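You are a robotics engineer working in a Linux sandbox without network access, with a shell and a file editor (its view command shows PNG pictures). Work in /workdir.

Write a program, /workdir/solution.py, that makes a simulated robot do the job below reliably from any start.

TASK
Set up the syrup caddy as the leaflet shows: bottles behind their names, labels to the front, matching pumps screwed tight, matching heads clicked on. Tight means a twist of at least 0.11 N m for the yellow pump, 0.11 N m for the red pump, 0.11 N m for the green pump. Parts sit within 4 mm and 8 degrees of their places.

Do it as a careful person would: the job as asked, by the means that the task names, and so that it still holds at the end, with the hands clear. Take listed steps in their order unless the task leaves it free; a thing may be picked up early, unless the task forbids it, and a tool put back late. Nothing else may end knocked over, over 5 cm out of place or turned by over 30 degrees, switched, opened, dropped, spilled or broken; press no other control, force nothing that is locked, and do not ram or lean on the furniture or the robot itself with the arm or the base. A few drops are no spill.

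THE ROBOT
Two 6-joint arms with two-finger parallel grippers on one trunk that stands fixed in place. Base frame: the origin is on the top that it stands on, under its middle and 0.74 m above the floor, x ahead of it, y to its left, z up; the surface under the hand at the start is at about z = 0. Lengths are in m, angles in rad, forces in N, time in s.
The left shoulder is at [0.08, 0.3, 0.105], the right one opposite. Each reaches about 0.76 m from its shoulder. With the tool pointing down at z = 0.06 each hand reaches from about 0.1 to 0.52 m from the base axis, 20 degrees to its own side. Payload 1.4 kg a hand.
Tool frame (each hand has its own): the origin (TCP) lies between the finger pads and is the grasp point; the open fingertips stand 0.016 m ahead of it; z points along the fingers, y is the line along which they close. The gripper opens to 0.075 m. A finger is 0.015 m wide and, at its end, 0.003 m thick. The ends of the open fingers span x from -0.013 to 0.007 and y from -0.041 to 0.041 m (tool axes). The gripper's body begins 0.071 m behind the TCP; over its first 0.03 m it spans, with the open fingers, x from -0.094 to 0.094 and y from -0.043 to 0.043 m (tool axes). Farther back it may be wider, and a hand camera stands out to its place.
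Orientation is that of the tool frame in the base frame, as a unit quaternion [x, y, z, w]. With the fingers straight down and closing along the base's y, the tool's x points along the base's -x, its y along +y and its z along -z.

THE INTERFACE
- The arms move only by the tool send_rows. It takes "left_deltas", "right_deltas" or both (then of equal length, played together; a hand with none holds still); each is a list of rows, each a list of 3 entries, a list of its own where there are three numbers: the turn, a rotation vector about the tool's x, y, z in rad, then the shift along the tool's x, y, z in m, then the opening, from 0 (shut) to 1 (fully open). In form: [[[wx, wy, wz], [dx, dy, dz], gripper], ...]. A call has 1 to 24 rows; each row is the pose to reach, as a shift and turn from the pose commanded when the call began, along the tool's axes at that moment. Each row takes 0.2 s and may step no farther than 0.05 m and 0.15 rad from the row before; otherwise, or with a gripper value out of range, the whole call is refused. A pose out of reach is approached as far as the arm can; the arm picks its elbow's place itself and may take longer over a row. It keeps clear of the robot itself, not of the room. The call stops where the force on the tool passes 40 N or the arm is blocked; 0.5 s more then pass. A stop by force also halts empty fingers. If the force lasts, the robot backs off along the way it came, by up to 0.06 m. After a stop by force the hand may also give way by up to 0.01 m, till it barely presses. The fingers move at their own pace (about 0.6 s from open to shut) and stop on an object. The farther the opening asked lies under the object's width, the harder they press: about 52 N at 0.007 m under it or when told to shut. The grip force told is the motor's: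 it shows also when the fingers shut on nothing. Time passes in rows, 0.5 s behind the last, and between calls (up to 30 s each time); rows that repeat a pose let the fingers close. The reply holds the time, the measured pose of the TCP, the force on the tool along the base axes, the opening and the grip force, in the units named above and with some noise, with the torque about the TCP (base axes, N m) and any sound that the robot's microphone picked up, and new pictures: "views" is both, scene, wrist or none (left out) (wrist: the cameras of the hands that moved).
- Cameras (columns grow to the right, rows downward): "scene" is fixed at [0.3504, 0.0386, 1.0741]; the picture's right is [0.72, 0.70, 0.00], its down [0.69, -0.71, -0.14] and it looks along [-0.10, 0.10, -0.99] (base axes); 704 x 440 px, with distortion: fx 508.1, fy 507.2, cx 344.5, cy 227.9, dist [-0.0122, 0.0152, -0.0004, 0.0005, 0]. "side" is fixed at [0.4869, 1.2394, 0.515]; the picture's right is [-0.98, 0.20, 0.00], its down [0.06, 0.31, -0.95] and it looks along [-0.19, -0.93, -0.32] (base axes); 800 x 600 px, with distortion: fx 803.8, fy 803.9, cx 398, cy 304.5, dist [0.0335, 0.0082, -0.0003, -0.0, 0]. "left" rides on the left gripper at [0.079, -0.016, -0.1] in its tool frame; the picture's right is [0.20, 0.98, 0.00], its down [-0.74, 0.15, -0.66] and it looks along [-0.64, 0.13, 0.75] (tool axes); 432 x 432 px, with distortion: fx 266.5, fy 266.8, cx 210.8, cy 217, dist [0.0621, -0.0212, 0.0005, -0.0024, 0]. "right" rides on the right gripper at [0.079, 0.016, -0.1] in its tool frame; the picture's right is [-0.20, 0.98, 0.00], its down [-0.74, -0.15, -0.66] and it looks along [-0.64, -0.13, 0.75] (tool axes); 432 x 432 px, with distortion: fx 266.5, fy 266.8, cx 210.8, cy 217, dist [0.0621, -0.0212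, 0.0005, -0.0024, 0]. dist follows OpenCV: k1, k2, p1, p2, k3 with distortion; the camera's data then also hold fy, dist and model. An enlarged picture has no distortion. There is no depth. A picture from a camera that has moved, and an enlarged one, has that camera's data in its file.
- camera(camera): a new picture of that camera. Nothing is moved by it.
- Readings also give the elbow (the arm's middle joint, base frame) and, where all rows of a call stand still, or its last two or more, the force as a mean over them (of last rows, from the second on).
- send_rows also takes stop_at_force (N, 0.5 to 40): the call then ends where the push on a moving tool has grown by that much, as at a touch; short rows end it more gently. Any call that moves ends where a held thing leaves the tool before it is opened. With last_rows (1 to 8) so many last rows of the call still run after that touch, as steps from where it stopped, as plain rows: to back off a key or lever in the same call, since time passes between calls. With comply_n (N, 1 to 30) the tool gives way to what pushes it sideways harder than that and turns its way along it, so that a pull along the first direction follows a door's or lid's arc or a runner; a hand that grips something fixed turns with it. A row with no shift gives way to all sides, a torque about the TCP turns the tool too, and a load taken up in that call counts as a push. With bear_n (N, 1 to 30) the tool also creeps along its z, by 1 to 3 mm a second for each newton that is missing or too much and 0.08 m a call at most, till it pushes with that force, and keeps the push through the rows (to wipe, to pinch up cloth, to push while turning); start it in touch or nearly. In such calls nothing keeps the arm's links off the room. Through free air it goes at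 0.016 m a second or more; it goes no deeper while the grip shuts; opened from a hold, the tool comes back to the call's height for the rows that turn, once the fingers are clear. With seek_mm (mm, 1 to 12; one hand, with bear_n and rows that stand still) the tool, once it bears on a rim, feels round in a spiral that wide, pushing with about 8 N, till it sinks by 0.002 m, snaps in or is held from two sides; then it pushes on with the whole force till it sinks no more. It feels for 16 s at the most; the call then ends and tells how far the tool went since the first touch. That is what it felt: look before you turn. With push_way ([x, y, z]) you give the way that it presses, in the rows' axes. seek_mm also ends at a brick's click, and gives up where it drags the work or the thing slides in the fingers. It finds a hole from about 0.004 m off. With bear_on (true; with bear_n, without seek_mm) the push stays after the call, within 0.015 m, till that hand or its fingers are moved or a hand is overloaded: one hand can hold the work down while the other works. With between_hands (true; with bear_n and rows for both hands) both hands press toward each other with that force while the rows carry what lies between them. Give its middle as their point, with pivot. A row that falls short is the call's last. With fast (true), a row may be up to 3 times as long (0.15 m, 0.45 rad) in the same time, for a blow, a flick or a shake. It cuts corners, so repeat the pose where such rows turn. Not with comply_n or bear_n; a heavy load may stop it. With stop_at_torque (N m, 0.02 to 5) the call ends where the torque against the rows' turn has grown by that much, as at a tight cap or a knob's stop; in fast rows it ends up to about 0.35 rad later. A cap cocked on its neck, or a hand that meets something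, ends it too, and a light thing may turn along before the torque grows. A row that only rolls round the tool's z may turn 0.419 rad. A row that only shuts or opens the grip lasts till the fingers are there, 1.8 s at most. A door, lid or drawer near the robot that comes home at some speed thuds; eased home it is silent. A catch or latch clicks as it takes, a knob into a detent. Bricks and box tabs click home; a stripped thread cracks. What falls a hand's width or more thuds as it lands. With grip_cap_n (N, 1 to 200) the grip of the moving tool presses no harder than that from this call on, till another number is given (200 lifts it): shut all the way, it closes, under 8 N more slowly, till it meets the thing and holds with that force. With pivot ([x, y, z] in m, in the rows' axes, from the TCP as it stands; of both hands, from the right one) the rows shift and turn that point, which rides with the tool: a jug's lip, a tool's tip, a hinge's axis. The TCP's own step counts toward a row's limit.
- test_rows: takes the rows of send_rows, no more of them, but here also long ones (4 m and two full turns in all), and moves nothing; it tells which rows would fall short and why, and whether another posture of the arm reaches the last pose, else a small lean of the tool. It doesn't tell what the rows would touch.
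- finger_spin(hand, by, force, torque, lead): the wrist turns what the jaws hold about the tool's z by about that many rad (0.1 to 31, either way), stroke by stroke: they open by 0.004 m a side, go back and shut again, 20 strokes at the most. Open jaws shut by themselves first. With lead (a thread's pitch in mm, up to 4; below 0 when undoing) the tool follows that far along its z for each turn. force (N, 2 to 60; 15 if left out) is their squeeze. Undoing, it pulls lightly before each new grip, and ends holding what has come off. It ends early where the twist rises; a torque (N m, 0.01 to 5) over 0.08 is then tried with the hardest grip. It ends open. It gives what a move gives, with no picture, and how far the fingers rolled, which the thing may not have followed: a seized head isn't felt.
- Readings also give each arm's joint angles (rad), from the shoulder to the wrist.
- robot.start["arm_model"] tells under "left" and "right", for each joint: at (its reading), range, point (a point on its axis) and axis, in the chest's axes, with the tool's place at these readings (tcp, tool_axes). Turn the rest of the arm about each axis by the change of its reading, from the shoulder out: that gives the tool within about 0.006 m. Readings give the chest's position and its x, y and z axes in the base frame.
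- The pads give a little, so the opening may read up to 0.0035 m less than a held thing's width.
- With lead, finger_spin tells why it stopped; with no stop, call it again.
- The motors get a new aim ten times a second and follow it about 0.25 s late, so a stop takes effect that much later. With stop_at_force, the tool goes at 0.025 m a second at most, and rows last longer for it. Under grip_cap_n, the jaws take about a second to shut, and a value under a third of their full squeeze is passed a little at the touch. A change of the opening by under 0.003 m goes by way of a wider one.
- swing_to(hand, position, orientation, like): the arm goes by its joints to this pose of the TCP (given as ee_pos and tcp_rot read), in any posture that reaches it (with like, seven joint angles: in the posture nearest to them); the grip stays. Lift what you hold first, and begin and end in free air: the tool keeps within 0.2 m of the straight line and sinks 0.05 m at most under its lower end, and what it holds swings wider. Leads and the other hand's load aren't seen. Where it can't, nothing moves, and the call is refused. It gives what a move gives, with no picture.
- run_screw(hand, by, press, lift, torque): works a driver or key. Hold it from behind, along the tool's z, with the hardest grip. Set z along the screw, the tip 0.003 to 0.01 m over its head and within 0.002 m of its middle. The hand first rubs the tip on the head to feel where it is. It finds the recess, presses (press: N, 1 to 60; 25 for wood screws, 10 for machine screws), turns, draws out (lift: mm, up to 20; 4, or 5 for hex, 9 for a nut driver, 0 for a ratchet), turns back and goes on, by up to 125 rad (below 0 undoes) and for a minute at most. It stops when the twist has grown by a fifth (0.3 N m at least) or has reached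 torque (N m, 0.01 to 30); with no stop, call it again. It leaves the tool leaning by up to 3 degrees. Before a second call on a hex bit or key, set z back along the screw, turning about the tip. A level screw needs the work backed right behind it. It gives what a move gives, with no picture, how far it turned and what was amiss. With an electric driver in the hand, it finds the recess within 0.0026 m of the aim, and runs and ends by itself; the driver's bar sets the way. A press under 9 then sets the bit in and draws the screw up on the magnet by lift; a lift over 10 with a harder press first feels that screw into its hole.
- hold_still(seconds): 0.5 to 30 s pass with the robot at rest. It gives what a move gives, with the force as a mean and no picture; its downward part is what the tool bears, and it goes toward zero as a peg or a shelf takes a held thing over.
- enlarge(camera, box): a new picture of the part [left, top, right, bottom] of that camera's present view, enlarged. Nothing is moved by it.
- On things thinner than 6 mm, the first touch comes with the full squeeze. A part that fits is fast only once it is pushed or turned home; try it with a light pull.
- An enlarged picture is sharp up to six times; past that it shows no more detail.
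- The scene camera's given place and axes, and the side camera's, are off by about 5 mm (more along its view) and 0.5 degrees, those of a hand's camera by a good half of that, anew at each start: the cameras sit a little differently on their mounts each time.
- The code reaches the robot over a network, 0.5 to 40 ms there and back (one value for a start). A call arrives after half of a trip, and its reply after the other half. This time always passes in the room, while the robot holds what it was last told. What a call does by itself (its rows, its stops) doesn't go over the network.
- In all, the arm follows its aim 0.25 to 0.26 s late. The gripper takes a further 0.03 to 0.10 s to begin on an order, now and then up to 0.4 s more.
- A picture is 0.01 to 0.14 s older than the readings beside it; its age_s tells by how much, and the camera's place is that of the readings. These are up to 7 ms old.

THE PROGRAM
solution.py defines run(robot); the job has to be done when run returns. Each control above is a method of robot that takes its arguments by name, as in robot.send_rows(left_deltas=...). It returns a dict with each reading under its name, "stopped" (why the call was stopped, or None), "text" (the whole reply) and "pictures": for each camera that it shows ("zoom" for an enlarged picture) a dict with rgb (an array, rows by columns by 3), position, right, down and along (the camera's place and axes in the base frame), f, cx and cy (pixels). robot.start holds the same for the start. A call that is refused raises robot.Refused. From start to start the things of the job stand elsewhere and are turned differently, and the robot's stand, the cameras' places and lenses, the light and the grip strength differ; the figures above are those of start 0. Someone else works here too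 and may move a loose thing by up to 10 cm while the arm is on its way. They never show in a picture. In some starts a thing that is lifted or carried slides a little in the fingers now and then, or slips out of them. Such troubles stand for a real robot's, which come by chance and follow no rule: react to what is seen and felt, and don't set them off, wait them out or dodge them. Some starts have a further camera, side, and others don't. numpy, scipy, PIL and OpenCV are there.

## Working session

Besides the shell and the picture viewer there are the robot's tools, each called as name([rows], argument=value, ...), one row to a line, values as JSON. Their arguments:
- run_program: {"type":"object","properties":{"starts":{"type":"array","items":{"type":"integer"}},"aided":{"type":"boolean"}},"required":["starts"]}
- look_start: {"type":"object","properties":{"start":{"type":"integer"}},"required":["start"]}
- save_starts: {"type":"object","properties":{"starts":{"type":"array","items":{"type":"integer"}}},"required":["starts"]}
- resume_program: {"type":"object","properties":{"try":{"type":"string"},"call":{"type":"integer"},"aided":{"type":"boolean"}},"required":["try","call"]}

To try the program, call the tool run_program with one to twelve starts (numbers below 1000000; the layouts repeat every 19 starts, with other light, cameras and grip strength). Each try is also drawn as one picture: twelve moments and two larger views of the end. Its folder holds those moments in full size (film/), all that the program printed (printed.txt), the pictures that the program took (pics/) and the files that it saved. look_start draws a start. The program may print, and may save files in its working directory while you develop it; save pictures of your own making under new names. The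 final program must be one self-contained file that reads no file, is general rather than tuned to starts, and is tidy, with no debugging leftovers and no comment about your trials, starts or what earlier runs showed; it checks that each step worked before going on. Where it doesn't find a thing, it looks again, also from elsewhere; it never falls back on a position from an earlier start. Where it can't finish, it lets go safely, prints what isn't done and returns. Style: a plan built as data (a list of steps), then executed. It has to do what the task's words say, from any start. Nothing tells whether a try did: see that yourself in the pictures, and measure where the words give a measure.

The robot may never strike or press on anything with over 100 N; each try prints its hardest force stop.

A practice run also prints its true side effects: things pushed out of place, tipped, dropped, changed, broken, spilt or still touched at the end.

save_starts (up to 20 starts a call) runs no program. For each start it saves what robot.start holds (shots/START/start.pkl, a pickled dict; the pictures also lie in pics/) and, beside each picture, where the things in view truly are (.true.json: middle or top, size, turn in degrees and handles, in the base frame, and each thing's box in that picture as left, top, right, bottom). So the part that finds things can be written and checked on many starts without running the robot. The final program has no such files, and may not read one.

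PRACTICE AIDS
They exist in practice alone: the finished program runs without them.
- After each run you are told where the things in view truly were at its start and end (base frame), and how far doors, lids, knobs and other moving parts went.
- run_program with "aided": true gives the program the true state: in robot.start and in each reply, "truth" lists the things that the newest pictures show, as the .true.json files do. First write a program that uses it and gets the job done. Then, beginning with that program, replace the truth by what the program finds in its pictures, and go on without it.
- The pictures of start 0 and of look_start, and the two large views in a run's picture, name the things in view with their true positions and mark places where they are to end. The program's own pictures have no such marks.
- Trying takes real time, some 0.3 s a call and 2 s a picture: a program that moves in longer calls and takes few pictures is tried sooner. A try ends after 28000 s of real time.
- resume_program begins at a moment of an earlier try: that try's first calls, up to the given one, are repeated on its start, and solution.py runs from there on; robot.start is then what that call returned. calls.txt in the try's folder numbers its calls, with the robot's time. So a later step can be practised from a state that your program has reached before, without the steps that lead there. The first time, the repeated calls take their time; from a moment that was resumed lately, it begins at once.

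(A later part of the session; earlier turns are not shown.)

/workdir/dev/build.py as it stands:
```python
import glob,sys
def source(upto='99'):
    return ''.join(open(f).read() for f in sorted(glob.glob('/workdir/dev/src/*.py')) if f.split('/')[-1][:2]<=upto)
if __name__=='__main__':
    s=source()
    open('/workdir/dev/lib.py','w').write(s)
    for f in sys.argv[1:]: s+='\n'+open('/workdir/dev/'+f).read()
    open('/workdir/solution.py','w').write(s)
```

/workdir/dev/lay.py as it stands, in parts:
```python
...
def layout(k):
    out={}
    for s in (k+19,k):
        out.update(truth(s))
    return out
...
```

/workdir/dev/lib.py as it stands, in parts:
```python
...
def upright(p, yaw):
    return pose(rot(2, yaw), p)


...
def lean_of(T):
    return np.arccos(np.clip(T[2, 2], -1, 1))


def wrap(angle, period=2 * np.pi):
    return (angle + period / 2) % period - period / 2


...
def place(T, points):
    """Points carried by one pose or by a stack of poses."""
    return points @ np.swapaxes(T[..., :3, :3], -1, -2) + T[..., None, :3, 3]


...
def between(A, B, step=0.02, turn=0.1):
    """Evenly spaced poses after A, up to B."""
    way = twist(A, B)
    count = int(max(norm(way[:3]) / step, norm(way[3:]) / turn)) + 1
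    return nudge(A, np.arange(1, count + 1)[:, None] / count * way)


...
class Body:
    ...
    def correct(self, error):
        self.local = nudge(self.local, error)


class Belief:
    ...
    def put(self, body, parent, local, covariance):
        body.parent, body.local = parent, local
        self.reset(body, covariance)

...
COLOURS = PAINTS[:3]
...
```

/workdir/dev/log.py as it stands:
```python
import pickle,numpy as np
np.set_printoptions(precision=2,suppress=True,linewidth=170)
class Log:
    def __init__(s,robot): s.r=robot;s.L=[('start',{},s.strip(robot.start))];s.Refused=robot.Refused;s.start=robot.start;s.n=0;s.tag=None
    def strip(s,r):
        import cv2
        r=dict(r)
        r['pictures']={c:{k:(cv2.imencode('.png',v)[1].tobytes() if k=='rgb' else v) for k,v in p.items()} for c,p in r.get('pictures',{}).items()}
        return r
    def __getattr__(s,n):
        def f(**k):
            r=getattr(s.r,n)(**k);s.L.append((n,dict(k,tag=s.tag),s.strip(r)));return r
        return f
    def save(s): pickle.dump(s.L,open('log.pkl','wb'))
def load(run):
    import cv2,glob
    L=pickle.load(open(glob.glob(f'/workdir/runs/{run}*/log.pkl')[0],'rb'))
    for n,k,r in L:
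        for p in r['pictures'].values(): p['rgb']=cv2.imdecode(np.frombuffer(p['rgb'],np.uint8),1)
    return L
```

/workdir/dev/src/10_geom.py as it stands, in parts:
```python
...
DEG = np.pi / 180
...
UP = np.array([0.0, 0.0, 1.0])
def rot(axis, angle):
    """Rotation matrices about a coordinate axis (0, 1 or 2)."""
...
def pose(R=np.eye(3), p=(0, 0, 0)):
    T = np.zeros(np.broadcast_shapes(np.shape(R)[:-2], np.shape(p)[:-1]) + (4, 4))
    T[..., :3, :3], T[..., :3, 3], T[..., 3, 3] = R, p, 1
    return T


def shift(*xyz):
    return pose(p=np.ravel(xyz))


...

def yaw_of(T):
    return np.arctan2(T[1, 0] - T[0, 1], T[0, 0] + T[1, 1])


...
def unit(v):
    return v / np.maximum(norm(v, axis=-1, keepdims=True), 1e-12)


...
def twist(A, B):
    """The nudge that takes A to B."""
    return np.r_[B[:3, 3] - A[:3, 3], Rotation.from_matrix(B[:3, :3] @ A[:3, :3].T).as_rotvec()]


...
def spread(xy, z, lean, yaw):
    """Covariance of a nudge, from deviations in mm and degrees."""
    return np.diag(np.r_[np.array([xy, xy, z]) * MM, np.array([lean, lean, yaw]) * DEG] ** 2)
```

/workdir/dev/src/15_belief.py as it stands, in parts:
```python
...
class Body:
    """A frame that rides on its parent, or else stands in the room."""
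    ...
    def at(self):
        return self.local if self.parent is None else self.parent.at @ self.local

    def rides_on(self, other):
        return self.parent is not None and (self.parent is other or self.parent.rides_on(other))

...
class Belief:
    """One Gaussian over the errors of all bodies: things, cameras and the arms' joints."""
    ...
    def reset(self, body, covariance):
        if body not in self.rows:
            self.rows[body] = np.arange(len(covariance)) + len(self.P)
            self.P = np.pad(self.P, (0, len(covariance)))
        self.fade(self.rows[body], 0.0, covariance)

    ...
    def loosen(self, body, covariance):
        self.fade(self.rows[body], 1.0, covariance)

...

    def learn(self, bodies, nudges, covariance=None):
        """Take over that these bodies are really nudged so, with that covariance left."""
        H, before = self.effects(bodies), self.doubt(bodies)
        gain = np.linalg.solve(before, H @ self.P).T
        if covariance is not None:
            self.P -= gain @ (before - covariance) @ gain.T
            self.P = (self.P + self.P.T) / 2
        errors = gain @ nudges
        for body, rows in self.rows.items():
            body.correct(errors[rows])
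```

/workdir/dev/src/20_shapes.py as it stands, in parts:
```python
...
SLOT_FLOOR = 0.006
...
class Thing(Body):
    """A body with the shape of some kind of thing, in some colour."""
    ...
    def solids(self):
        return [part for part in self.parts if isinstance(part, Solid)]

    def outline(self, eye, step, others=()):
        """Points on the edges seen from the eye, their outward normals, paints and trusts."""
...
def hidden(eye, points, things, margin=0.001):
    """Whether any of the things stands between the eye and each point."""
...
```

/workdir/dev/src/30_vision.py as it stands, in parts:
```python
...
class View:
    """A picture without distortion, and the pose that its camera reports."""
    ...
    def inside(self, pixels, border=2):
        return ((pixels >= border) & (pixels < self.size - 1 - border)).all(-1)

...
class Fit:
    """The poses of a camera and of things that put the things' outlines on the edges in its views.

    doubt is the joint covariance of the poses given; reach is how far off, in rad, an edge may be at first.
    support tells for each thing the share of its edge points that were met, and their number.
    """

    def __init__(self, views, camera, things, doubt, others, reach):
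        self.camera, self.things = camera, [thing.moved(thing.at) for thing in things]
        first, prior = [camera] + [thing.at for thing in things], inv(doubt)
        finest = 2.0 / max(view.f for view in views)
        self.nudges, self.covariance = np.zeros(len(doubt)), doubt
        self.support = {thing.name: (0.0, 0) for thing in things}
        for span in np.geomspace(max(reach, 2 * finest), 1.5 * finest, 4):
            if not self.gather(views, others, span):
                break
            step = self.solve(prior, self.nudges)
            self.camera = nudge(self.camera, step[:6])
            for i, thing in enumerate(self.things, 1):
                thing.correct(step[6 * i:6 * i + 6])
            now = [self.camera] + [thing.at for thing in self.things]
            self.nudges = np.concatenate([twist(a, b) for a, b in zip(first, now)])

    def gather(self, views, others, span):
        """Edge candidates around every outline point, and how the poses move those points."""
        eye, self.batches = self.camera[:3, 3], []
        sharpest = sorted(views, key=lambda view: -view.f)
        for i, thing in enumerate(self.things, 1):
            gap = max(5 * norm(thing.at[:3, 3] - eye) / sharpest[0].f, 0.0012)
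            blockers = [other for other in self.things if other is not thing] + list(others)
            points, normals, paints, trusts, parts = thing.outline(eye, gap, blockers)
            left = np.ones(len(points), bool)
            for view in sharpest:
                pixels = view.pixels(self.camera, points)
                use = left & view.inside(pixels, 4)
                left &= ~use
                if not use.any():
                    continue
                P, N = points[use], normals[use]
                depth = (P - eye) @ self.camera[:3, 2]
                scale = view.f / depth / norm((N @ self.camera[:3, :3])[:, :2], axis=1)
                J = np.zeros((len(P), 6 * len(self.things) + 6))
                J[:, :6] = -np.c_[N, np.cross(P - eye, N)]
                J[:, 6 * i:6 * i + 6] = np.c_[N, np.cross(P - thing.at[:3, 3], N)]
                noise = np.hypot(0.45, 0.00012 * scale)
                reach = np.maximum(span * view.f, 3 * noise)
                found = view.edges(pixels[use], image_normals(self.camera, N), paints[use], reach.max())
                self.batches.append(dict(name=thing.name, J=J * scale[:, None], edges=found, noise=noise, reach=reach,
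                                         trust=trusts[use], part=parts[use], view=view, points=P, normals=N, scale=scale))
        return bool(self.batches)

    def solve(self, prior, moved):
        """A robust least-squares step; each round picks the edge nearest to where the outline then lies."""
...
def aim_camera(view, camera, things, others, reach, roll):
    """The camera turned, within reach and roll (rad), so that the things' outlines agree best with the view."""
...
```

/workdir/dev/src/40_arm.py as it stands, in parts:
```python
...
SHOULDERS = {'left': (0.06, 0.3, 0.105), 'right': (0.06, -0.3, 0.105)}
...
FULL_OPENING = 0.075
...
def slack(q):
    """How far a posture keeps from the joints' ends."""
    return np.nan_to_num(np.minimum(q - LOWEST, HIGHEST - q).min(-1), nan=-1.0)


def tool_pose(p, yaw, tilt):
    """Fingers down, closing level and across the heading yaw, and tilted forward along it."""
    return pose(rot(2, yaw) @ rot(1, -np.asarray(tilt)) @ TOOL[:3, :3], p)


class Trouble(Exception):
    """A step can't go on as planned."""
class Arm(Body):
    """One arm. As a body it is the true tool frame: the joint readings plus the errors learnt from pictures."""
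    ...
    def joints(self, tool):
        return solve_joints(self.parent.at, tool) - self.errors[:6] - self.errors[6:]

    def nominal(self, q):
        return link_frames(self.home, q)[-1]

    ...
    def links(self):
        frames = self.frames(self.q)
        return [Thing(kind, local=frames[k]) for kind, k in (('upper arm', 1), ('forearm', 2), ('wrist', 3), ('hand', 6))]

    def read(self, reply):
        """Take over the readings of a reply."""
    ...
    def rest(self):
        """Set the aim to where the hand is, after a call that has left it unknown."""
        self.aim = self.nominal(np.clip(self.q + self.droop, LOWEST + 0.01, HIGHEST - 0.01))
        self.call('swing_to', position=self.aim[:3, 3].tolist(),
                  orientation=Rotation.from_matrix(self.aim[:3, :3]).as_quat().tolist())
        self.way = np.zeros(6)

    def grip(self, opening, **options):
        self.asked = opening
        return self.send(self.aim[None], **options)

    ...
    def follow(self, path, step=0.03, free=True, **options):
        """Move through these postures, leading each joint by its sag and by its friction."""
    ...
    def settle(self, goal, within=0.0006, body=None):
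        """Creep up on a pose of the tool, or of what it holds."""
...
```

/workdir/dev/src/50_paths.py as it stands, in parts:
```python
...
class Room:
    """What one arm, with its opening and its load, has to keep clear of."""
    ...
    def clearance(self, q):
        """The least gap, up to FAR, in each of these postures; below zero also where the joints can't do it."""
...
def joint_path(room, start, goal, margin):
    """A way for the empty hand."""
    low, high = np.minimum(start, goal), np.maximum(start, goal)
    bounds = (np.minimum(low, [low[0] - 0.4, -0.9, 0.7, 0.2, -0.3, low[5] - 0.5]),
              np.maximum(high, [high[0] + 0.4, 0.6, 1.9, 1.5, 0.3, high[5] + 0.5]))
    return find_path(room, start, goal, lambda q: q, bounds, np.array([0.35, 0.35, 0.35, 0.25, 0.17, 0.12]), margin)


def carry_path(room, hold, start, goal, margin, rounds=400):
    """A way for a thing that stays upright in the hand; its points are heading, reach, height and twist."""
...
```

```bash
cd /workdir; python3 - <<'E'
p='/workdir/dev/src/30_vision.py';s=open(p).read()
s=s.replace('''    doubt is the joint covariance of the poses given; reach is how far off, in rad, an edge may be at first.
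''','''    doubt is the joint covariance of the poses given; reach is how far off, in rad, an edge may be at most.
''')
s=s.replace('''        finest = 2.0 / max(view.f for view in views)
        self.nudges, self.covariance = np.zeros(len(doubt)), doubt
''','''        self.nudges, self.covariance, self.doubt, self.reach = np.zeros(len(doubt)), doubt, doubt, reach
''')
s=s.replace('''        for span in np.geomspace(max(reach, 2 * finest), 1.5 * finest, 4):
''','''        for span in (1.0, 0.5, 0.25, 0.1):
''')
s=s.replace('''                reach = np.maximum(span * view.f, 3 * noise)
''','''                unsure = 3 * np.sqrt(((J @ self.doubt) * J).sum(1)) + 0.0015
                reach = np.maximum(span * np.minimum(unsure * scale, self.reach * view.f), 4 * noise)
''')
open(p,'w').write(s)
p='/workdir/dev/src/40_arm.py';s=open(p).read()
s=s.replace('''    def nominal(self, q):''','''    def eased(self, tools):
        """Postures for these poses, with the fingers tipped outward as far as the wrist needs it."""
        x, y, _ = (tools[:, :3, 3] - self.home[:3, 3]).T
        heading = rot(2, np.arctan2(y, x))[:, None]
        tipped = heading @ rot(1, -np.arange(0, 45) * DEG) @ np.swapaxes(heading, -1, -2) @ tools[:, None, :3, :3]
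        q = self.joints(pose(tipped, tools[:, None, :3, 3]))
        return q[np.arange(len(q)), (slack(q) > 0.03).argmax(1)]

    def nominal(self, q):''')
open(p,'w').write(s)
p='/workdir/dev/src/10_geom.py';s=open(p).read()
s=s.replace('''def yaw_of(T):''','''def raised(T, height):
    return pose(p=np.multiply.outer(height, UP)) @ T


def yaw_of(T):''')
open(p,'w').write(s)
E
cat > dev/src/60_world.py <<'E'


# ---------------------------------------------------------------- the table as the robot knows it

MET = 0.45
ENOUGH_POINTS = 10
MARGIN = 0.018


class World:
    """The arms, the cameras and the things, and the ways to look at them and to get about between them."""

    def __init__(self, robot):
        self.robot, self.belief, self.things = robot, Belief(), {}
        self.arms = [Arm(robot, hand, self.belief) for hand in SHOULDERS]
        self.overview = View(robot.start['pictures']['scene'])
        self.scene = Body(self.overview.told)
        self.belief.reset(self.scene, spread(5, 8, 0.6, 0.6))
        self.fixtures = [Thing('post', local=np.eye(4)), Thing('pole', local=pose(rot(1, -19.2 * DEG), (-0.01, 0, 0.12)))]
        self.random = np.random.default_rng(1)

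    def add(self, thing, covariance):
        self.things[thing.name] = thing
        self.belief.reset(thing, covariance)

    def room(self, arm, opening, without=(), **more):
        things = [thing for thing in self.things.values() if thing not in without and not thing.rides_on(arm)]
        for other in self.arms:
            if other is not arm:
                things += other.links() + [Thing('foot', local=shift(other.home[:3, 3] * [1, 1, 0]))]
        return Room(arm, things + self.fixtures, opening, **more)

    def travel(self, arm, goal, opening):
        """Take the empty hand to a posture."""
        if abs(goal - arm.q).max() > 0.01 or opening != arm.asked:
            room = self.room(arm, max(opening, arm.gap))
            for margin in (MARGIN, MARGIN / 2):
                path = joint_path(room, arm.q, goal, margin)
                if path is not None:
                    break
            else:
                raise Trouble('there is no clear way for the hand')
            arm.asked = opening
            if arm.follow(path)['stopped']:
                arm.rest()
                raise Trouble('the arm was stopped on its way')

    def enlarge(self, name, view, camera, points, most):
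        """An enlarged view around these points, if that gains anything."""
        pixels = np.clip(view.pixels(camera, points), 0, view.size)
        share = np.clip((np.ptp(pixels, axis=0) / view.size).max() * 1.15 + 0.04, 1 / most, 1)
        if share > 0.75:
            return []
        size = share * view.size
        corner = np.clip((pixels.min(0) + pixels.max(0) - size) / 2, 0, view.size - size)
        box = np.r_[corner, corner + size].round().astype(int).tolist()
        return [View(self.robot.enlarge(camera=name, box=box)['pictures']['zoom'])]

    def observe(self, eye, views, things, blockers, reach):
        """Fit the things to the views and learn from those that are where they were thought to be."""
        support, things = {}, list(things)
        while things:
            others = [thing for thing in self.things.values() if thing not in things] + blockers
            fit = Fit(views, eye.at, things, self.belief.doubt([eye, *things]), others, reach)
            support.update(fit.support)
            good = [thing for thing in things if fit.support[thing.name][0] >= MET]
            if len(good) == len(things):
                self.belief.learn([eye, *things], fit.nudges, fit.covariance)
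                self.fit = fit
                break
            things = good
        return support

    def in_view(self, eye, view, things, blockers):
        """Those things of which the view should show enough."""
        seen, camera = [], eye.at
        for thing in things:
            if (thing.at[:3, 3] - camera[:3, 3]) @ camera[:3, 2] > 0.03:
                others = [other for other in self.things.values() if other is not thing] + blockers
                points = thing.outline(camera[:3, 3], 0.003, others)[0]
                if view.inside(view.pixels(camera, points), 4).sum() >= ENOUGH_POINTS:
                    seen.append(thing)
        return seen

    def look(self, arm, focus=None, most=3):
        """Look with a hand's camera, closer at the focus points; tells how well each thing in view was met."""
        view = View(self.robot.camera(camera=arm.hand)['pictures'][arm.hand])
        blockers = self.fixtures + [link for other in self.arms if other is not arm for link in other.links()]
        parts = [thing for thing in self.things.values() if thing.kind != 'leaflet']
        for thing in parts:
            self.belief.loosen(thing, spread(0.1, 0.05, 0.03, 0.05))
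        things = self.in_view(arm.camera, view, parts, blockers + [arm.fingers])
        standing = [thing for thing in things if not thing.rides_on(arm)]
        unsure = np.sqrt(np.linalg.eigvalsh(self.belief.doubt([arm.camera])[3:, 3:]).max())
        if standing and unsure > 0.9 * DEG:
            reach = min(4 * unsure, 0.16)
            camera = aim_camera(view, arm.camera.at, standing, blockers + [arm.fingers], reach, 0.7 * reach)
            self.belief.turn(arm.camera, twist(arm.camera.at, camera)[3:], np.mean([t.at[:3, 3] for t in standing], 0))
        views = [view] + (self.enlarge(arm.hand, view, arm.camera.at, focus, most) if focus is not None else [])
        self.views = views
        return self.observe(arm.camera, views, things + [arm.fingers], blockers, 0.05)

    def viewpoint(self, arm, points, normals=None, near=0.16, far=0.26, twist=None):
        """A clear posture, not far from the present one, whose camera sees many of these points (facing it)."""
        count, middle = 1500, points.mean(0)
        heading = np.arctan2(*(middle - arm.home[:3, 3])[1::-1])
        yaws = heading + (self.random.uniform(-2.0, 2.0, count) if twist is None else twist + self.random.normal(0, 0.2, count))
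        tools = tool_pose(np.zeros(3), yaws, self.random.uniform(-10, 45, count) * DEG)
        tipped = rot(2, heading) @ rot(1, -self.random.uniform(0, 30, count) * DEG) @ rot(2, -heading)
        tools = pose(tipped) @ tools
        rays = unit(self.random.normal([-0.33, 0, 0.94], [0.08, 0.15, 0], (count, 3)))
        target = arm.camera.local[:3, 3] + rays * self.random.uniform(near, far, (count, 1))
        tools[:, :3, 3] = middle - np.einsum('nij,nj->ni', tools[:, :3, :3], target)
        q = arm.joints(tools)
        eyes = (tools @ arm.camera.local)[:, :3, 3]
        facing = np.ones((count, len(points))) if normals is None else \
            np.clip(((unit(eyes[:, None] - points) * normals).sum(-1) - 0.2) / 0.25, 0, 1)
        effort = 0.1 * norm(np.nan_to_num(q - arm.q) * [2, 1, 1, 1, 1, 0.4], axis=1)
        order = np.argsort(effort - facing.mean(1))
        order = order[slack(q[order]) > 0.04][:300]
        order = order[self.room(arm, FULL_OPENING).clearance(q[order]) > 0.03][:40]
        if not len(order):
            return None, 0.0
        things = list(self.things.values()) + self.fixtures
        shares = np.array([(facing[k] * ~hidden(eyes[k], points, things, 0.0)).mean() for k in order])
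        best = (shares - effort[order]).argmax()
        return q[order[best]], shares[best]
E
python3 - <<'E'
p='/workdir/dev/src/15_belief.py';s=open(p).read()
s=s.replace('''    def learn(self, bodies, nudges, covariance=None):''','''    def turn(self, camera, angle, point):
        """Shift the estimates so that a camera sees the point as if it were turned by that rotation vector."""
        ray = point - camera.at[:3, 3]
        seen = np.c_[np.cross(np.eye(3), ray) / (ray @ ray), np.eye(3)]
        doubt = self.doubt([camera])
        self.learn([camera], doubt @ seen.T @ np.linalg.solve(seen @ doubt @ seen.T, angle))

    def learn(self, bodies, nudges, covariance=None):''')
open(p,'w').write(s)
import numpy as np
r=np.array([0,0,1.]);d=np.array([.1,0,0])
print(np.cross(np.eye(3),r)@d, np.cross(r,d), np.cross(np.eye(3),r).T@np.array([0,1.,0]),np.cross([0,1,0],r))
E
```

```text
[0.  0.1 0. ] [0.  0.1 0. ] [1. 0. 0.] [1. 0. 0.]
```

```bash
cd /workdir; cat > dev/src/70_grasps.py <<'E'


# ---------------------------------------------------------------- choosing how to take and to set down

class Handling:
    """How a kind of thing is held: its grasps (tool poses in the thing's frame) and the heights that go with them."""

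    def __init__(self, yaws, tilts, height, depth, width, opening, hover, lift, drop):
        yaws, tilts = (np.ravel(grid) * DEG for grid in np.meshgrid(yaws, tilts))
        self.grasps = tool_pose(height * UP, yaws, tilts) @ shift(0, 0, -depth)
        self.costs = 0.6 * abs(tilts) + 0.8 * abs(wrap(yaws, np.pi / 2))
        self.width, self.opening, self.hover, self.lift, self.drop = width, opening, hover, lift, drop


HANDLING = {
    'bottle': Handling([0, 90, 180, 270], [-20, -10, 0, 10, 20, 30, 40], height=0.078, depth=0.0, width=0.05,
                       opening=0.068, hover=0.06, lift=0.015, drop=0.042),
    'pump': Handling([0], [10, 15, 20, 25, 30, 35, 40, 45, 50], height=0.0135, depth=0.008, width=0.0346,
                     opening=0.052, hover=0.04, lift=0.102, drop=0.112),
    'head': Handling([-30, -15, 0, 15, 30, 150, 165, 180, 195, 210], [-20, -10, 0, 10, 15, 20, 30, 40], height=0.0125,
                     depth=0.008, width=0.024, opening=0.044, hover=0.04, lift=0.015, drop=0.018),
}


def spun(at, step=15):
    """A round thing's pose in all its turns."""
    return at @ pose(rot(2, np.arange(0, 360, step) * DEG))


def rate(world, arm, thing, grasps, poses, height):
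    """The cost of each grasp with the thing at each pose and up to that height over it; infinite if it can't be."""
    room = world.room(arm, HANDLING[thing.kind].opening, without=[thing])
    tools = (poses[None] @ grasps[:, None]).reshape(-1, 4, 4)
    lifts = np.r_[0, np.linspace(0.006, height, int(height / 0.04) + 2)]
    q = arm.joints(raised(tools[:, None], lifts))
    spare = slack(q).min(1)
    gaps, able = np.full(len(tools), FAR), spare > 0.035
    for k, lift in enumerate(lifts):
        gaps[able] = np.minimum(gaps[able], room.clearance(q[able, k]) + 0.006 * (lift == 0))
        able &= gaps > 0.0055
    costs = 2 * (1 - np.minimum(gaps / 0.016, 1)) ** 2 + (1 - np.clip(spare / 0.2, 0, 1)) ** 2 \
        + 0.1 * abs(q[:, 0, 5]) + 0.5 * abs(q[:, 0, 4])
    return np.where(able, costs, np.inf).reshape(len(grasps), len(poses))


class Move:
    """One arm takes the thing from source to target with one grasp."""

    def __init__(self, arm, grasp, source, target, lift, drop):
        self.arm, self.grasp, self.source, self.target, self.lift, self.drop = arm, grasp, source, target, lift, drop


def approach(arm, tool, height):
    """Postures from the tool's pose straight up to that height."""
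    return arm.eased(raised(tool, np.linspace(0, height, int(height / 0.004) + 2)))


def workable(world, thing, move):
    """Whether the hand gets down to the thing, and the thing from there to its target."""
    arm, handling, hold = move.arm, HANDLING[thing.kind], inv(move.grasp)
    room = world.room(arm, handling.opening, without=[thing])
    for at in (move.source, move.target):
        if room.clearance(approach(arm, at @ move.grasp, handling.hover)[2:]).min() < 0.004:
            return False
    room = world.room(arm, handling.width, without=[thing], load=thing, hold=hold)
    return carry_path(room, hold, raised(move.source, move.lift), raised(move.target, move.drop), MARGIN / 2, 120) is not None


def direct_move(world, thing, sources, targets, lift, drop):
    """The best move from one of the sources to one of the targets, or None."""
    handling, options = HANDLING[thing.kind], []
    for arm in world.arms:
        setting = rate(world, arm, thing, handling.grasps, targets, drop)
        for k in np.flatnonzero(np.isfinite(setting.min(1))):
            taking = rate(world, arm, thing, handling.grasps[k:k + 1], sources, lift)[0]
            far = 4 * norm(targets[0, :2, 3] - arm.home[:2, 3])
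            options.append((taking.min() + setting[k].min() + handling.costs[k] + far,
                            Move(arm, handling.grasps[k], sources[taking.argmin()], targets[setting[k].argmin()], lift, drop)))
    options = sorted((option for option in options if np.isfinite(option[0])), key=lambda option: option[0])
    for cost, move in options[:5]:
        if workable(world, thing, move):
            move.cost = cost
            return move
    return None
E
cat > dev/harness.py <<'E'
def truth_things(tr):
    out={}
    for t in tr:
        n=t['name'];c=np.array(t['centre'],float);y=t['yaw']*DEG
        col=[v for k,v in dict(vanilla='yellow',cherry='red',mint='green',yellow='yellow',red='red',green='green').items() if k in n]
        col=col[0] if col else None
        kind=n.split()[-1]
        if kind=='leaflet': T=upright(c,y)@pose(rot(0,-30*DEG),(0,-.093,-c[2]))
        else: T=upright(c,y)@shift({'caddy':(0,0,-.018),'bottle':(0,0,-.062),'pump':(0,0,.023),'head':(0,.012,-.011),'stand':(0,0,-.056)}[kind])
        th=Thing(kind,col,T);th.tilt=t.get('tilt');out[th.name]=th
    return out
def sh(t): return np.r_[t[:3]*1000,t[3:]/DEG].round(1)
def seed(W,tr):
    for t in truth_things(tr).values(): W.add(t,spread(2,0.3,0.2,1.5) if t.kind!='pump' else spread(2,.6,1,.01))
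class Fake:
    def __init__(s,st): s.start=st
E
cat > dev/p1.py <<'E'
import sys,pickle,time;sys.path.insert(0,'dev')
from lib import *
from lay import layout
exec(open('dev/harness.py').read())
np.set_printoptions(precision=2,suppress=True,linewidth=170)
for k in map(int,sys.argv[1:]) if sys.argv[1:] else range(19):
    W=World(Fake(pickle.load(open(f'shots/{k}/start.pkl','rb'))));seed(W,layout(k).values());t0=time.time()
    for a in W.arms: a.q=np.array([1.2*a.side,-.5,1.5,1.3,0,0]);a.correct(0)
    C=W.things['caddy'].at;s=''
    for kind,z in(('bottle',.006),('pump',.006+.118),('head',.006+.111+.036)):
        H=HANDLING[kind];s+=' | '
        for i,c in enumerate(COLOURS):
            t=W.things[f'{c} {kind}'];goal=C@shift((i-1)*.09,0,z)
            m=direct_move(W,t,spun(t.at) if kind=='pump' else t.at[None],spun(goal) if kind=='pump' else goal[None],H.lift,H.drop)
            s+=' '+('----------' if m is None else '%s%3.0f/%3.1f '%(m.arm.hand[0],np.arcsin((m.grasp[:3,2]@np.cross(m.grasp[:3,1],UP)))/DEG,m.cost))
            t.local=goal if kind!='pump' else raised(goal,-.007)
    print('%2d'%k,s,'%.0fs'%(time.time()-t0))
E
python3 dev/build.py; python3 dev/p1.py
```

```text
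 0  |  l  0/1.5  l 10/1.3  l 10/1.5  |  l 35/2.0  l 30/1.8  l 35/2.0  |  ---------- l 40/3.0  r 30/2.7  2s
 1  |  r  0/1.0  r  0/1.1  r  0/1.3  |  r 45/2.1  r 30/1.7  r 35/1.9  |  ---------- r 20/2.3  r 20/2.2  3s
 2  |  l  0/1.5  l 10/1.7  l 20/2.1  |  l 30/2.0  l 35/1.9  l 35/1.9  |  ---------- l 20/2.7  r 20/2.5  2s
 3  |  l  0/1.5  l  0/1.3  l 20/1.5  |  l 30/2.0  l 30/1.8  l 30/1.7  |  ---------- l 10/2.7  l 30/2.9  2s
 4  |  l  0/1.4  l  0/1.5  l 10/1.1  |  l 30/2.0  l 30/1.8  l 30/1.7  |  l 15/2.6  ---------- r 30/2.8  2s
 5  |  l  0/1.4  l 10/1.4  l 20/2.0  |  l 30/1.9  l 30/1.8  l 30/1.7  |  ---------- ---------- r 30/3.0  1s
 6  |  l  0/1.4  l  0/1.2  l 10/1.4  |  l 30/1.8  l 30/1.6  l 35/1.6  |  ---------- ---------- l 30/2.8  1s
 7  |  l  0/1.6  l 10/1.4  l 20/1.5  |  l 30/2.0  l 30/1.9  l 30/1.9  |  ---------- r 40/3.5  l 20/2.8  2s
 8  |  l  0/1.2  l  0/1.2  l 20/1.3  |  l 35/1.8  l 30/1.7  l 30/1.7  |  ---------- r 40/3.3  l 30/2.6  2s
 9  |  ---------- l  0/1.4  l 20/1.2  |  l 30/2.0  l 30/1.7  l 30/1.7  |  l 15/2.4  l 15/3.1  l 30/3.2  2s
10  |  l  0/1.6  l  0/1.6  l 20/1.6  |  l 30/2.0  l 35/1.9  l 30/1.9  |  ---------- ---------- r 30/3.3  2s
11  |  l  0/1.6  l 10/1.7  l 20/1.4  |  l 35/2.1  l 30/1.9  l 35/1.9  |  ---------- l 20/2.7  r 20/2.6  2s
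12  |  l 10/1.5  l 10/1.4  l 30/1.7  |  l 30/2.0  l 30/1.9  l 30/1.9  |  l 30/2.9  l 15/3.5  r 40/3.0  2s
13  |  l  0/1.6  l  0/1.2  l 10/1.2  |  l 30/1.9  l 30/1.8  l 30/1.7  |  ---------- ---------- l-20/3.0  2s
14  |  l 10/1.7  l 10/2.3  l 10/1.4  |  l 35/2.2  l 35/2.0  l 35/2.0  |  l 30/2.9  l-10/2.9  l 20/2.9  2s
15  |  l  0/1.4  ---------- l 20/1.9  |  l 35/2.0  l 35/1.9  l 35/1.9  |  ---------- r 30/2.8  r 30/3.0  2s
16  |  l  0/1.3  l 10/1.2  l 10/1.4  |  l 30/1.8  l 30/1.7  l 30/1.7  |  ---------- ---------- l 20/2.5  1s
17  |  l  0/1.5  l  0/1.4  ---------- |  l 30/1.9  l 30/1.7  l 30/1.7  |  l 15/2.4  ---------- r 30/2.9  3s
18  |  l  0/1.6  l  0/1.1  l 20/1.5  |  l 30/2.0  l 30/1.8  l 30/1.7  |  l-20/2.9  ---------- r 40/3.1  2s
```

```bash
cd /workdir; cat > dev/x5.py <<'E'
def say(*a): print(*a)
def cmp(W,names,r,tag=''):
    tr=truth_things(r.get('truth',[]))
    for n in names:
        if n in tr: say('   ',tag,n,'true-est',sh(twist(W.things[n].at,tr[n].at))[[0,1,2,5]],'tilt',tr[n].tilt,'est lean %.1f'%(lean_of(W.things[n].at)/DEG),'true',(tr[n].at[:3,3]*1000).round())
def corners(t): return place(t.at,np.vstack([s.points for s in t.solids()]))
def look(W,arm,things,tag,pts=None):
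    b=[t.at for t in things];c=arm.at
    s=W.look(arm,np.vstack([corners(t) for t in things]) if pts is None else pts)
    say(tag,'tool',sh(twist(c,arm.at)),' '.join('%s %.2f/%d'%(''.join(w[0] for w in n.split()),*v) for n,v in s.items()))
    for t,a in zip(things,b): say('     ',t.name,sh(twist(a,t.at)))
    return s
def side(W,p,k=5):
    if 'side' not in W.robot.start['pictures']: return W.robot.camera(camera='scene')
    v=View(W.robot.start['pictures']['side']);u=v.pixels(v.told,np.array(p));s=v.size/k;c=np.clip(u-s/2,0,v.size-s)
    return W.robot.enlarge(camera='side',box=np.r_[c,c+s].round().tolist())
def park(W,arm):
    W.travel(arm,np.array([1.2*arm.side,-.5,1.5,1.3,0,0]),FULL_OPENING)
def calibrate(W,arm):
    C=W.things['caddy']
    for tw in(0,1.2,-1.2,0):
        q,_=W.viewpoint(arm,place(C.at,np.array([[-.1,0,.04],[0,0,.04],[.1,0,.04]])),near=.24,far=.3,twist=tw)
        W.travel(arm,q,FULL_OPENING);look(W,arm,[],'cal',place(arm.at,np.array([[0,-.045,.02],[0,.045,-.02]])))
def take(W,t,m):
    arm,H=m.arm,HANDLING[t.kind]
    if t.kind=='pump': t.local=t.local@pose(rot(2,yaw_of(inv(t.at)@m.source)))
    up=lambda:upright(t.at[:3,3],yaw_of(t.at))@m.grasp
    W.travel(arm,approach(arm,up(),H.hover)[-1],H.opening)
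    W.belief.loosen(t,spread(2,.1,.1,2) if t.kind!='pump' else spread(1,.1,.5,0))
    look(W,arm,[t],'hover')
    arm.follow(approach(arm,up(),H.hover)[::-1],.02);say('  miss',sh(twist(arm.at,up())));arm.settle(up(),.001)
    arm.grip(0);say('  gap',arm.gap,arm.reply[arm.hand+'_finger_force'],'miss',sh(twist(arm.at,up())))
    W.belief.put(t,arm,inv(m.grasp),spread(2,2,2,2))
    arm.follow(arm.joints(raised(arm.at,np.linspace(0,m.lift,10))),.015)
    look(W,arm,[t],'held');say('     hold',sh(twist(inv(m.grasp),t.local)),'gap',arm.gap)
def carry(W,t,arm,goal):
    room=W.room(arm,arm.gap,load=t,hold=t.local)
    p=carry_path(room,t.local,t.at,goal,MARGIN)
    if p is None: p=carry_path(room,t.local,t.at,goal,MARGIN/2)
    arm.follow(p,.025)
def lower(W,t,arm,goal,**k):
    arm.follow(arm.joints(between(t.at,goal,.004)@inv(t.local)),.008,free=False,**k)
    say('  lower miss',sh(twist(t.at,goal)),'F',arm.reply[arm.hand+'_force'],arm.reply['stopped'] or '')
def let_go(W,t,arm,parent,local,cov):
    H=HANDLING[t.kind];arm.grip(H.opening);W.belief.put(t,parent,local,cov)
    arm.follow(approach(arm,arm.at,H.hover),.02)
def bottle(W,c):
    t=W.things[c+' bottle'];C=W.things['caddy'];H=HANDLING['bottle'];slot=shift((COLOURS.index(c)-1)*.09,0,SLOT_FLOOR)
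    m=direct_move(W,t,t.at[None],(C.at@slot)[None],H.lift,H.drop);arm=m.arm
    take(W,t,m);carry(W,t,arm,raised(C.at@slot,H.drop))
    look(W,arm,[t,C],'over');arm.settle(raised(C.at@slot,.036),body=t)
    look(W,arm,[t,C],'over');arm.settle(raised(C.at@slot,.036),body=t);say('  miss',sh(twist(t.at,raised(C.at@slot,.036))))
    cmp(W,[t.name,'caddy'],side(W,t.at[:3,3]+[0,0,.04],4))
    lower(W,t,arm,raised(C.at@slot,.02));lower(W,t,arm,raised(C.at@slot,-.002))
    let_go(W,t,arm,C,slot,spread(1.5,1,.5,2));W.belief.loosen(C,spread(1,0,0,.3))
    look(W,arm,[t,C],'after');say('     in slot',sh(twist(slot,t.local)));cmp(W,[t.name,'caddy'],W.robot.camera(camera=arm.hand))
def begin(robot):
    R=Log(robot);W=World(R);seed(W,robot.start['truth'])
    for arm in W.arms: park(W,arm)
    tr=R.camera(camera='scene')['truth']
    seed(W,[t for t in tr if list(truth_things([t]))[0] not in W.things])
    return R,W,min(W.arms,key=lambda a:norm(a.home[:3,3]-W.things['caddy'].at[:3,3]))
E
cat > dev/r1.py <<'E'
def run(robot):
    R,W,arm=begin(robot)
    try:
        calibrate(W,arm)
        for c in COLOURS: bottle(W,c)
        park(W,arm)
    finally: R.save()
E
python3 dev/build.py log.py harness.py x5.py r1.py
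```

```text
(no output)
```

run_program(starts=[0], aided=true)

```text
start 0: the program crashed; ended at 147 s after 99 calls; force stops 0; side effects: none; picture: runs/009_start0/film.png
truly, at the start (base frame, m): small vanilla bottle middle [0.407, 0.279, 0.062], turned 78.0 degrees; small cherry bottle middle [0.424, 0.051, 0.062], turned -137.0 degrees; small mint bottle middle [0.497, 0.243, 0.062], turned -151.0 degrees; yellow pump middle [0.232, -0.161, 0.089], turned -130.0 degrees; yellow pump head middle [0.109, 0.015, 0.011], turned -149.0 degrees; red pump middle [0.312, -0.066, 0.089], turned -130.0 degrees; red pump head middle [0.156, -0.101, 0.011], turned -93.0 degrees; green pump middle [0.272, -0.113, 0.089], turned -130.0 degrees; green pump head middle [0.027, -0.116, 0.011], turned -126.0 degrees; syrup caddy middle [0.279, 0.11, 0.018], turned -135.0 degrees; pump stand middle [0.272, -0.113, 0.056], turned -130.0 degrees; syrup leaflet middle [0.524, -0.146, 0.133], turned -141.0 degrees
truly, at the end (base frame, m): small vanilla bottle middle [0.344, 0.173, 0.071], turned -135.0 degrees; small cherry bottle middle [0.38, 0.048, 0.062], turned -141.0 degrees; small mint bottle middle [0.497, 0.243, 0.062], turned -151.0 degrees; yellow pump middle [0.232, -0.161, 0.089], turned -130.0 degrees; yellow pump head middle [0.109, 0.015, 0.011], turned -149.0 degrees; red pump middle [0.312, -0.066, 0.089], turned -130.0 degrees; red pump head middle [0.156, -0.101, 0.011], turned -93.0 degrees; green pump middle [0.272, -0.113, 0.089], turned -130.0 degrees; green pump head middle [0.027, -0.116, 0.011], turned -126.0 degrees
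caddy [-0.3 -0.1  0.   0.   0.  -0. ]
over tool [-0.3 -1.2  0.1 -0.1 -0.  -0.4] yb 0.88/17 rb 0.18/39 rp 0.98/61 gp 0.91/37 c 0.98/56 s 0.87/127 f 0.00/0
      red bottle [-0.3 -1.4  0.1 -0.1 -0.  -0.4]
      caddy [-0.2  0.2  0.   0.   0.  -0. ]
  miss [-35.4  27.3  -7.6   0.5   2.9   8.4]
     red bottle true-est [ 65.6 -35.1 -49.4   2.2] tilt 0 est lean 3.0 true [380.  48.   0.]
     caddy true-est [-0.  -0.4  0.2 -0.1] tilt 0 est lean 0.1 true [279. 110.   0.]
  lower miss [-36.7  25.4  -9.9   0.    3.2   8.4] F [0.6, -1.6, 0.2] 
  lower miss [-34.8  26.8  -8.3   0.4   2.9   8.6] F [2.3, -1.2, -0.3] 
after tool [ 1.2  1.5  0.3  0.2 -0.1  0.2] rb 0.06/8 rp 0.95/39 gp 0.99/36 c 1.00/19 s 0.92/118 f 0.92/72
      red bottle [ 0.1 -0.   0.  -0.   0.   0.1]
      caddy [ 0.1 -0.   0.  -0.   0.   0.1]
     in slot [0. 0. 0. 0. 0. 0.]
     red bottle true-est [100.9 -62.4  -5.8  -6.2] tilt 0 est lean 0.1 true [380.  48.   0.]
     caddy true-est [-0.1 -0.4  0.2 -0.2] tilt 0 est lean 0.1 true [279. 110.   0.]
hover tool [0. 0. 0. 0. 0. 0.] f 0.17/148
      green bottle [0. 0. 0. 0. 0. 0.]
  miss [   4.9  149.3 -526.    55.9   78.8   -8.6]
  gap 0.0 40.3 miss [  15.9  211.  -344.4   47.4   73.3    6. ]
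held tool [0. 0. 0. 0. 0. 0.] gb 0.01/63 f 0.00/0
      green bottle [0. 0. 0. 0. 0. 0.]
     hold [0. 0. 0. 0. 0. 0.] gap 0.0
Traceback (most recent call last):
  File "solution.py", line 1193, in run
    for c in COLOURS: bottle(W,c)
                      ~~~~~~^^^^^
  File "solution.py", line 1175, in bottle
    take(W,t,m);carry(W,t,arm,raised(C.at@slot,H.drop))
                ~~~~~^^^^^^^^^^^^^^^^^^^^^^^^^^^^^^^^^^
  File "solution.py", line 1165, in carry
    arm.follow(p,.025)
    ~~~~~~~~~~^^^^^^^^
  File "solution.py", line 703, in follow
    corners = np.vstack([self.q, path])
ValueError: all the input array dimensions except for the concatenation axis must match exactly, but along dimension 1, the array at index 0 has size 6 and the array at index 1 has size 1
```

```bash
cd /workdir; head -48 runs/009_start0/printed.txt | cut -c1-190
```

```text
cal tool [ 0.7 -1.5 -2.   0.4  2.1 -0.1] yb 0.79/48 rb 0.48/37 gb 0.54/6 yp 0.89/51 rp 0.95/36 rh 1.00/14 gp 0.89/37 c 0.70/272 s 0.78/160 f 0.86/142
cal tool [-0.9  0.9 -0.9  0.4  0.7 -1.1] yb 0.85/42 rb 0.56/30 gb 1.00/7 c 0.83/181 f 0.88/142
cal tool [-0.7  0.5 -0.2 -0.1  0.2  0. ] yb 0.64/25 rb 0.46/76 yp 1.00/19 yh 0.95/20 rp 0.95/65 rh 0.94/32 gp 0.90/61 gh 0.88/8 c 0.83/277 s 0.80/192 f 0.96/140
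cal tool [-0.4 -1.3 -0.4 -0.   0.1 -0.3] yb 0.75/69 rb 0.57/57 gb 0.86/16 yp 0.91/57 rp 0.91/53 gp 0.83/63 c 0.86/270 s 0.63/211 f 0.95/140
hover tool [ 0.  -1.8 -1.2 -0.5 -0.1  0.3] yb 0.77/169 rb 0.24/25 gb 0.87/141 c 0.97/57 f 0.63/148
      yellow bottle [ 0.   0.3 -0.   0.1  0.1 -0.1]
  miss [ 0.5  0.2  1.  -0.2 -0.1  0.3]
  gap 0.0498 51.8 miss [ 0.7  0.2  2.8 -0.2 -0.2  0.3]
held tool [ 0.   0.  -0.3  0.   0.   0. ] yb 0.88/95 gb 0.84/62 f 0.60/35
      yellow bottle [-0.3  0.7  2.5  0.   0.1  1.2]
     hold [ 0.6 -0.5 -2.8  0.1 -0.1 -1.1] gap 0.0498
over tool [-0.5  1.1  0.2  0.2  0.1 -0.1] yb 0.84/53 rb 0.70/10 gb 1.00/3 c 0.93/56 f 0.83/18
      yellow bottle [-0.6  1.4  0.2  0.3  0.1  0. ]
      caddy [-0.  0. -0. -0. -0.  0.]
over tool [ 0.1 -0.4  0.2 -0.  -0.1 -0. ] yb 0.85/53 rb 0.58/9 gb 1.00/2 c 1.00/58 f 0.83/18
      yellow bottle [ 0.2 -0.5  0.2 -0.  -0.1  0. ]
      caddy [-0.  0. -0. -0.  0.  0.]
  miss [ 1.3  0.9 -0.4  0.1 -0.2  0.2]
     yellow bottle true-est [ 0.6 -0.  -1.  -0.9] tilt 0 est lean 0.3 true [342. 173.  41.]
     caddy true-est [-0.3 -0.1  0.2 -0.1] tilt 0 est lean 0.1 true [279. 110.   0.]
  lower miss [-1.3 -0.6 -0.7 -0.1  0.2 -0.6] F [0.0, -0.5, -1.8] 
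  lower miss [-1.1  1.6 -6.1  0.2  0.3 -0.2] F [2.2, 0.7, 4.0] 
after tool [-0.2  0.1  0.3  0.1 -0.  -0.1] yb 0.70/73 rb 0.78/16 gb 1.00/11 c 0.94/74 f 0.82/99
      yellow bottle [ 1.7  0.4  1.2 -0.2  0.3  1.5]
      caddy [ 0.3  0.2 -0.  -0.   0.   0.1]
     in slot [-1.1  0.9  1.2 -0.1 -0.3  1.5]
     yellow bottle true-est [-0.5 -1.4  2.2 -1.6] tilt 0 est lean 0.4 true [344. 173.   9.]
     caddy true-est [-0.6 -0.3  0.2 -0.2] tilt 0 est lean 0.1 true [279. 110.   0.]
hover tool [-0.1  0.9 -1.5  0.6 -0.1 -0.1] rb 0.73/137 s 0.82/112 f 0.86/148
      red bottle [ 1.6 -0.3  0.   0.   0.2  0.2]
  miss [-0.4 -1.   3.4 -0.4 -0.6 -0. ]
  gap 0.0502 51.5 miss [-1.5 -1.  -4.1  0.2  0.4  0.1]
held tool [-1.  -0.  -0.3  0.1  0.2 -0.1] rb 0.56/78 s 0.68/59 f 0.86/51
      red bottle [-3.5  0.8 -1.5  0.6  1.2 -0.1]
     hold [ 2.2 -1.2  0.9  0.4  1.1 -0. ] gap 0.0502
over tool [-0.   1.9 -0.   0.1  0.1  0.3] yb 0.59/11 rb 0.01/39 yp 0.89/28 rp 0.95/59 gp 0.96/51 c 0.98/69 s 0.82/95 f 0.00/0
      red bottle [-0.2  2.1 -0.   0.1  0.1  0.3]
      caddy [-0.3 -0.1  0.   0.   0.  -0. ]
over tool [-0.3 -1.2  0.1 -0.1 -0.  -0.4] yb 0.88/17 rb 0.18/39 rp 0.98/61 gp 0.91/37 c 0.98/56 s 0.87/127 f 0.00/0
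      red bottle [-0.3 -1.4  0.1 -0.1 -0.  -0.4]
      caddy [-0.2  0.2  0.   0.   0.  -0. ]
  miss [-35.4  27.3  -7.6   0.5   2.9   8.4]
     red bottle true-est [ 65.6 -35.1 -49.4   2.2] tilt 0 est lean 3.0 true [380.  48.   0.]
     caddy true-est [-0.  -0.4  0.2 -0.1] tilt 0 est lean 0.1 true [279. 110.   0.]
  lower miss [-36.7  25.4  -9.9   0.    3.2   8.4] F [0.6, -1.6, 0.2] 
  lower miss [-34.8  26.8  -8.3   0.4   2.9   8.6] F [2.3, -1.2, -0.3] 
after tool [ 1.2  1.5  0.3  0.2 -0.1  0.2] rb 0.06/8 rp 0.95/39 gp 0.99/36 c 1.00/19 s 0.92/118 f 0.92/72
      red bottle [ 0.1 -0.   0.  -0.   0.   0.1]
```

View /workdir/runs/009_start0/film.png

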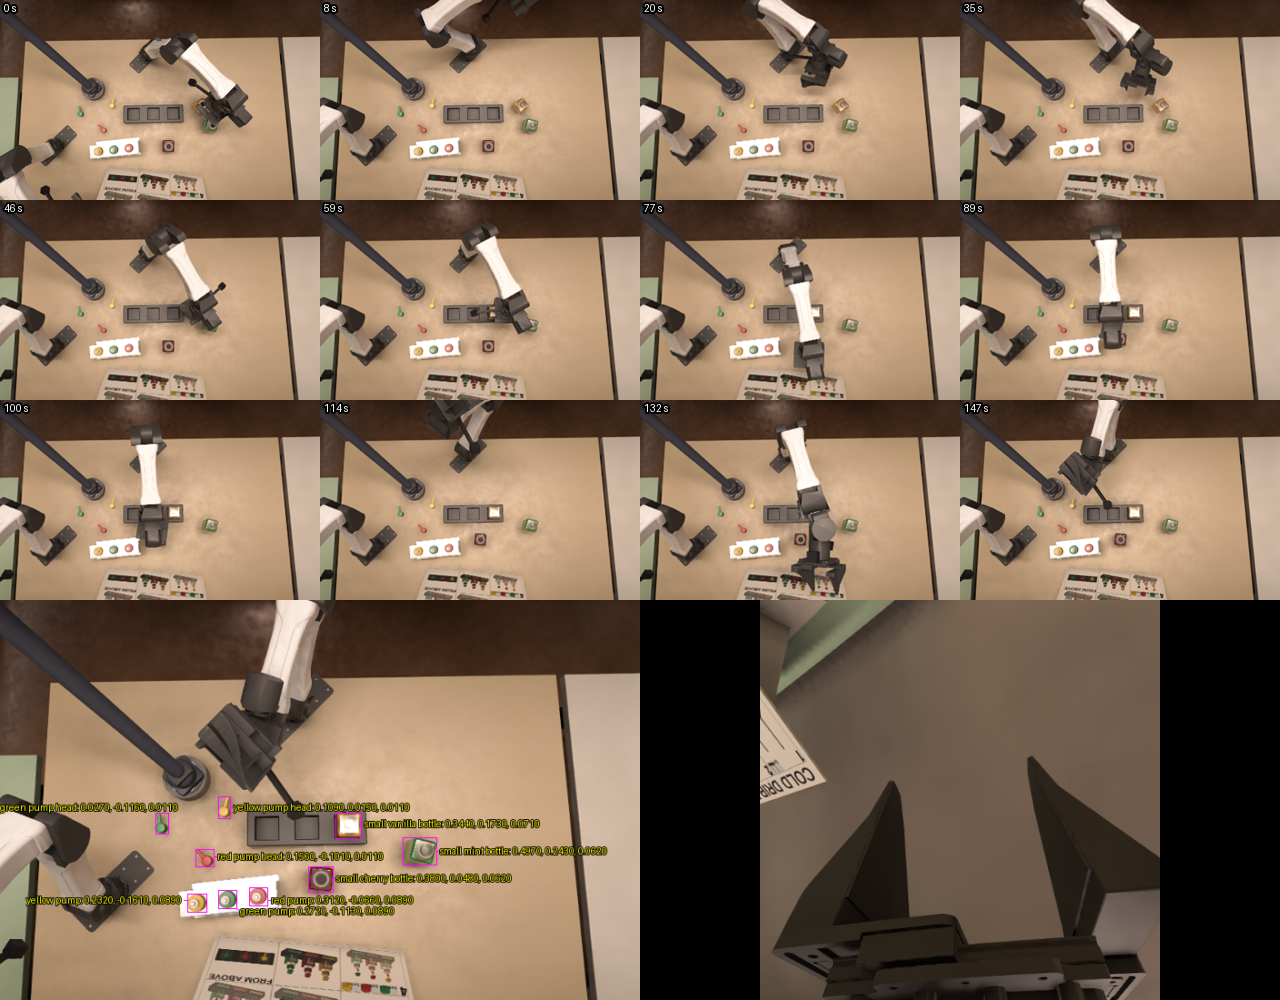

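```bash
cd /workdir; cat > dev/calls.py <<'E'
import sys;sys.path.insert(0,'/workdir/dev')
import pickle,glob,numpy as np
L=pickle.load(open(glob.glob(f'/workdir/runs/{sys.argv[1]}*/log.pkl')[0],'rb'))
a,b=(int(sys.argv[2]),int(sys.argv[3])) if len(sys.argv)>3 else (0,len(L))
for i,(n,k,r) in list(enumerate(L))[a:b]:
    if n in('camera','enlarge'): continue
    h=k.get('hand') or ('left' if 'left_deltas' in k else 'right')
    ex=[l for l in r['text'].split('\n') if not l.startswith(('left_','right_','t:','chest','left joints','right joints'))]
    print(i,n[:6],h[0],len(k.get(h+'_deltas',[])),'t',r.get('t'),r.get(h+'_ee_pos'),'F',r.get(h+'_force'),'g',r.get(h+'_opening'),r.get(h+'_finger_force'),' '.join(ex)[:400])
E
python3 dev/calls.py 009 55 85
```

```text
55 send_r l 2 t 74.3 [0.4213, 0.0419, 0.0794] F [1.5, -0.5, -0.9] g 0.068 0.0 
56 send_r l 2 t 75.2 [0.4234, 0.0443, 0.0808] F [1.6, -0.5, 0.2] g 0.068 0.1 
57 send_r l 2 t 76.1 [0.4212, 0.0417, 0.0826] F [1.7, -0.9, 0.3] g 0.068 0.0 
58 send_r l 2 t 77.0 [0.4222, 0.0443, 0.0856] F [0.2, -0.1, -0.2] g 0.068 0.0 
59 send_r l 1 t 78.5 [0.4233, 0.0444, 0.0853] F [-1.6, -0.5, 0.1] g 0.0502 51.5 
60 send_r l 4 t 79.8 [0.4223, 0.0453, 0.0905] F [-2.5, 1.1, -4.3] g 0.0502 52.1 
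63 send_r l 12 t 82.5 [0.2918, 0.0626, 0.1446] F [-1.5, 1.5, -0.5] g 0.0 39.6 stopped in row 10 (left hand): the held thing left the tool; the commanded pose is now the measured one
65 send_r l 6 t 84.5 [0.292, 0.056, 0.1364] F [0.7, -1.6, 1.5] g 0.0 39.9 
66 send_r l 5 t 86.0 [0.3105, 0.0713, 0.1328] F [0.7, -1.6, -0.1] g 0.0 40.3 
67 send_r l 4 t 87.4 [0.309, 0.0748, 0.1302] F [1.7, -0.3, 0.0] g 0.0 39.9 
68 send_r l 4 t 88.7 [0.3107, 0.0714, 0.1329] F [1.5, -1.0, 0.6] g 0.0 40.1 
70 send_r l 4 t 90.3 [0.3085, 0.0762, 0.1317] F [1.2, -1.1, 1.6] g 0.0 39.8 
71 send_r l 4 t 91.6 [0.3099, 0.0738, 0.1319] F [0.5, -0.9, -0.6] g 0.0 40.3 
72 send_r l 4 t 92.9 [0.3093, 0.0775, 0.132] F [1.2, -2.1, 1.1] g 0.0 39.5 
73 send_r l 4 t 94.2 [0.3091, 0.0751, 0.131] F [1.9, -2.3, 0.1] g 0.0 40.2 
75 send_r l 8 t 96.4 [0.31, 0.0763, 0.1172] F [0.6, -1.6, 0.2] g 0.0 39.9 
76 send_r l 9 t 98.7 [0.3085, 0.0754, 0.0937] F [2.3, -1.2, -0.3] g 0.0 39.7 
77 send_r l 1 t 99.9 [0.3087, 0.0756, 0.0936] F [0.3, -0.7, -0.7] g 0.068 0.0 
78 send_r l 6 t 101.6 [0.3344, 0.0451, 0.1674] F [0.4, 0.1, -1.4] g 0.068 0.0 
81 send_r l 20 t 106.7 [0.3661, 0.165, 0.6657] F [0.0, -0.6, 1.6] g 0.068 0.1 
82 send_r l 20 t 111.2 [0.4291, 0.1903, 0.6513] F [0.9, 0.0, 0.3] g 0.068 0.1 
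83 send_r l 20 t 112.0 [0.4425, 0.1836, 0.635] F [-0.6, -0.1, -0.8] g 0.068 0.1 left hand out of reach, approached as far as the arm can: row 1 (row 1: the arm is stretched; short by 0.009 m and 0.035 rad)
```

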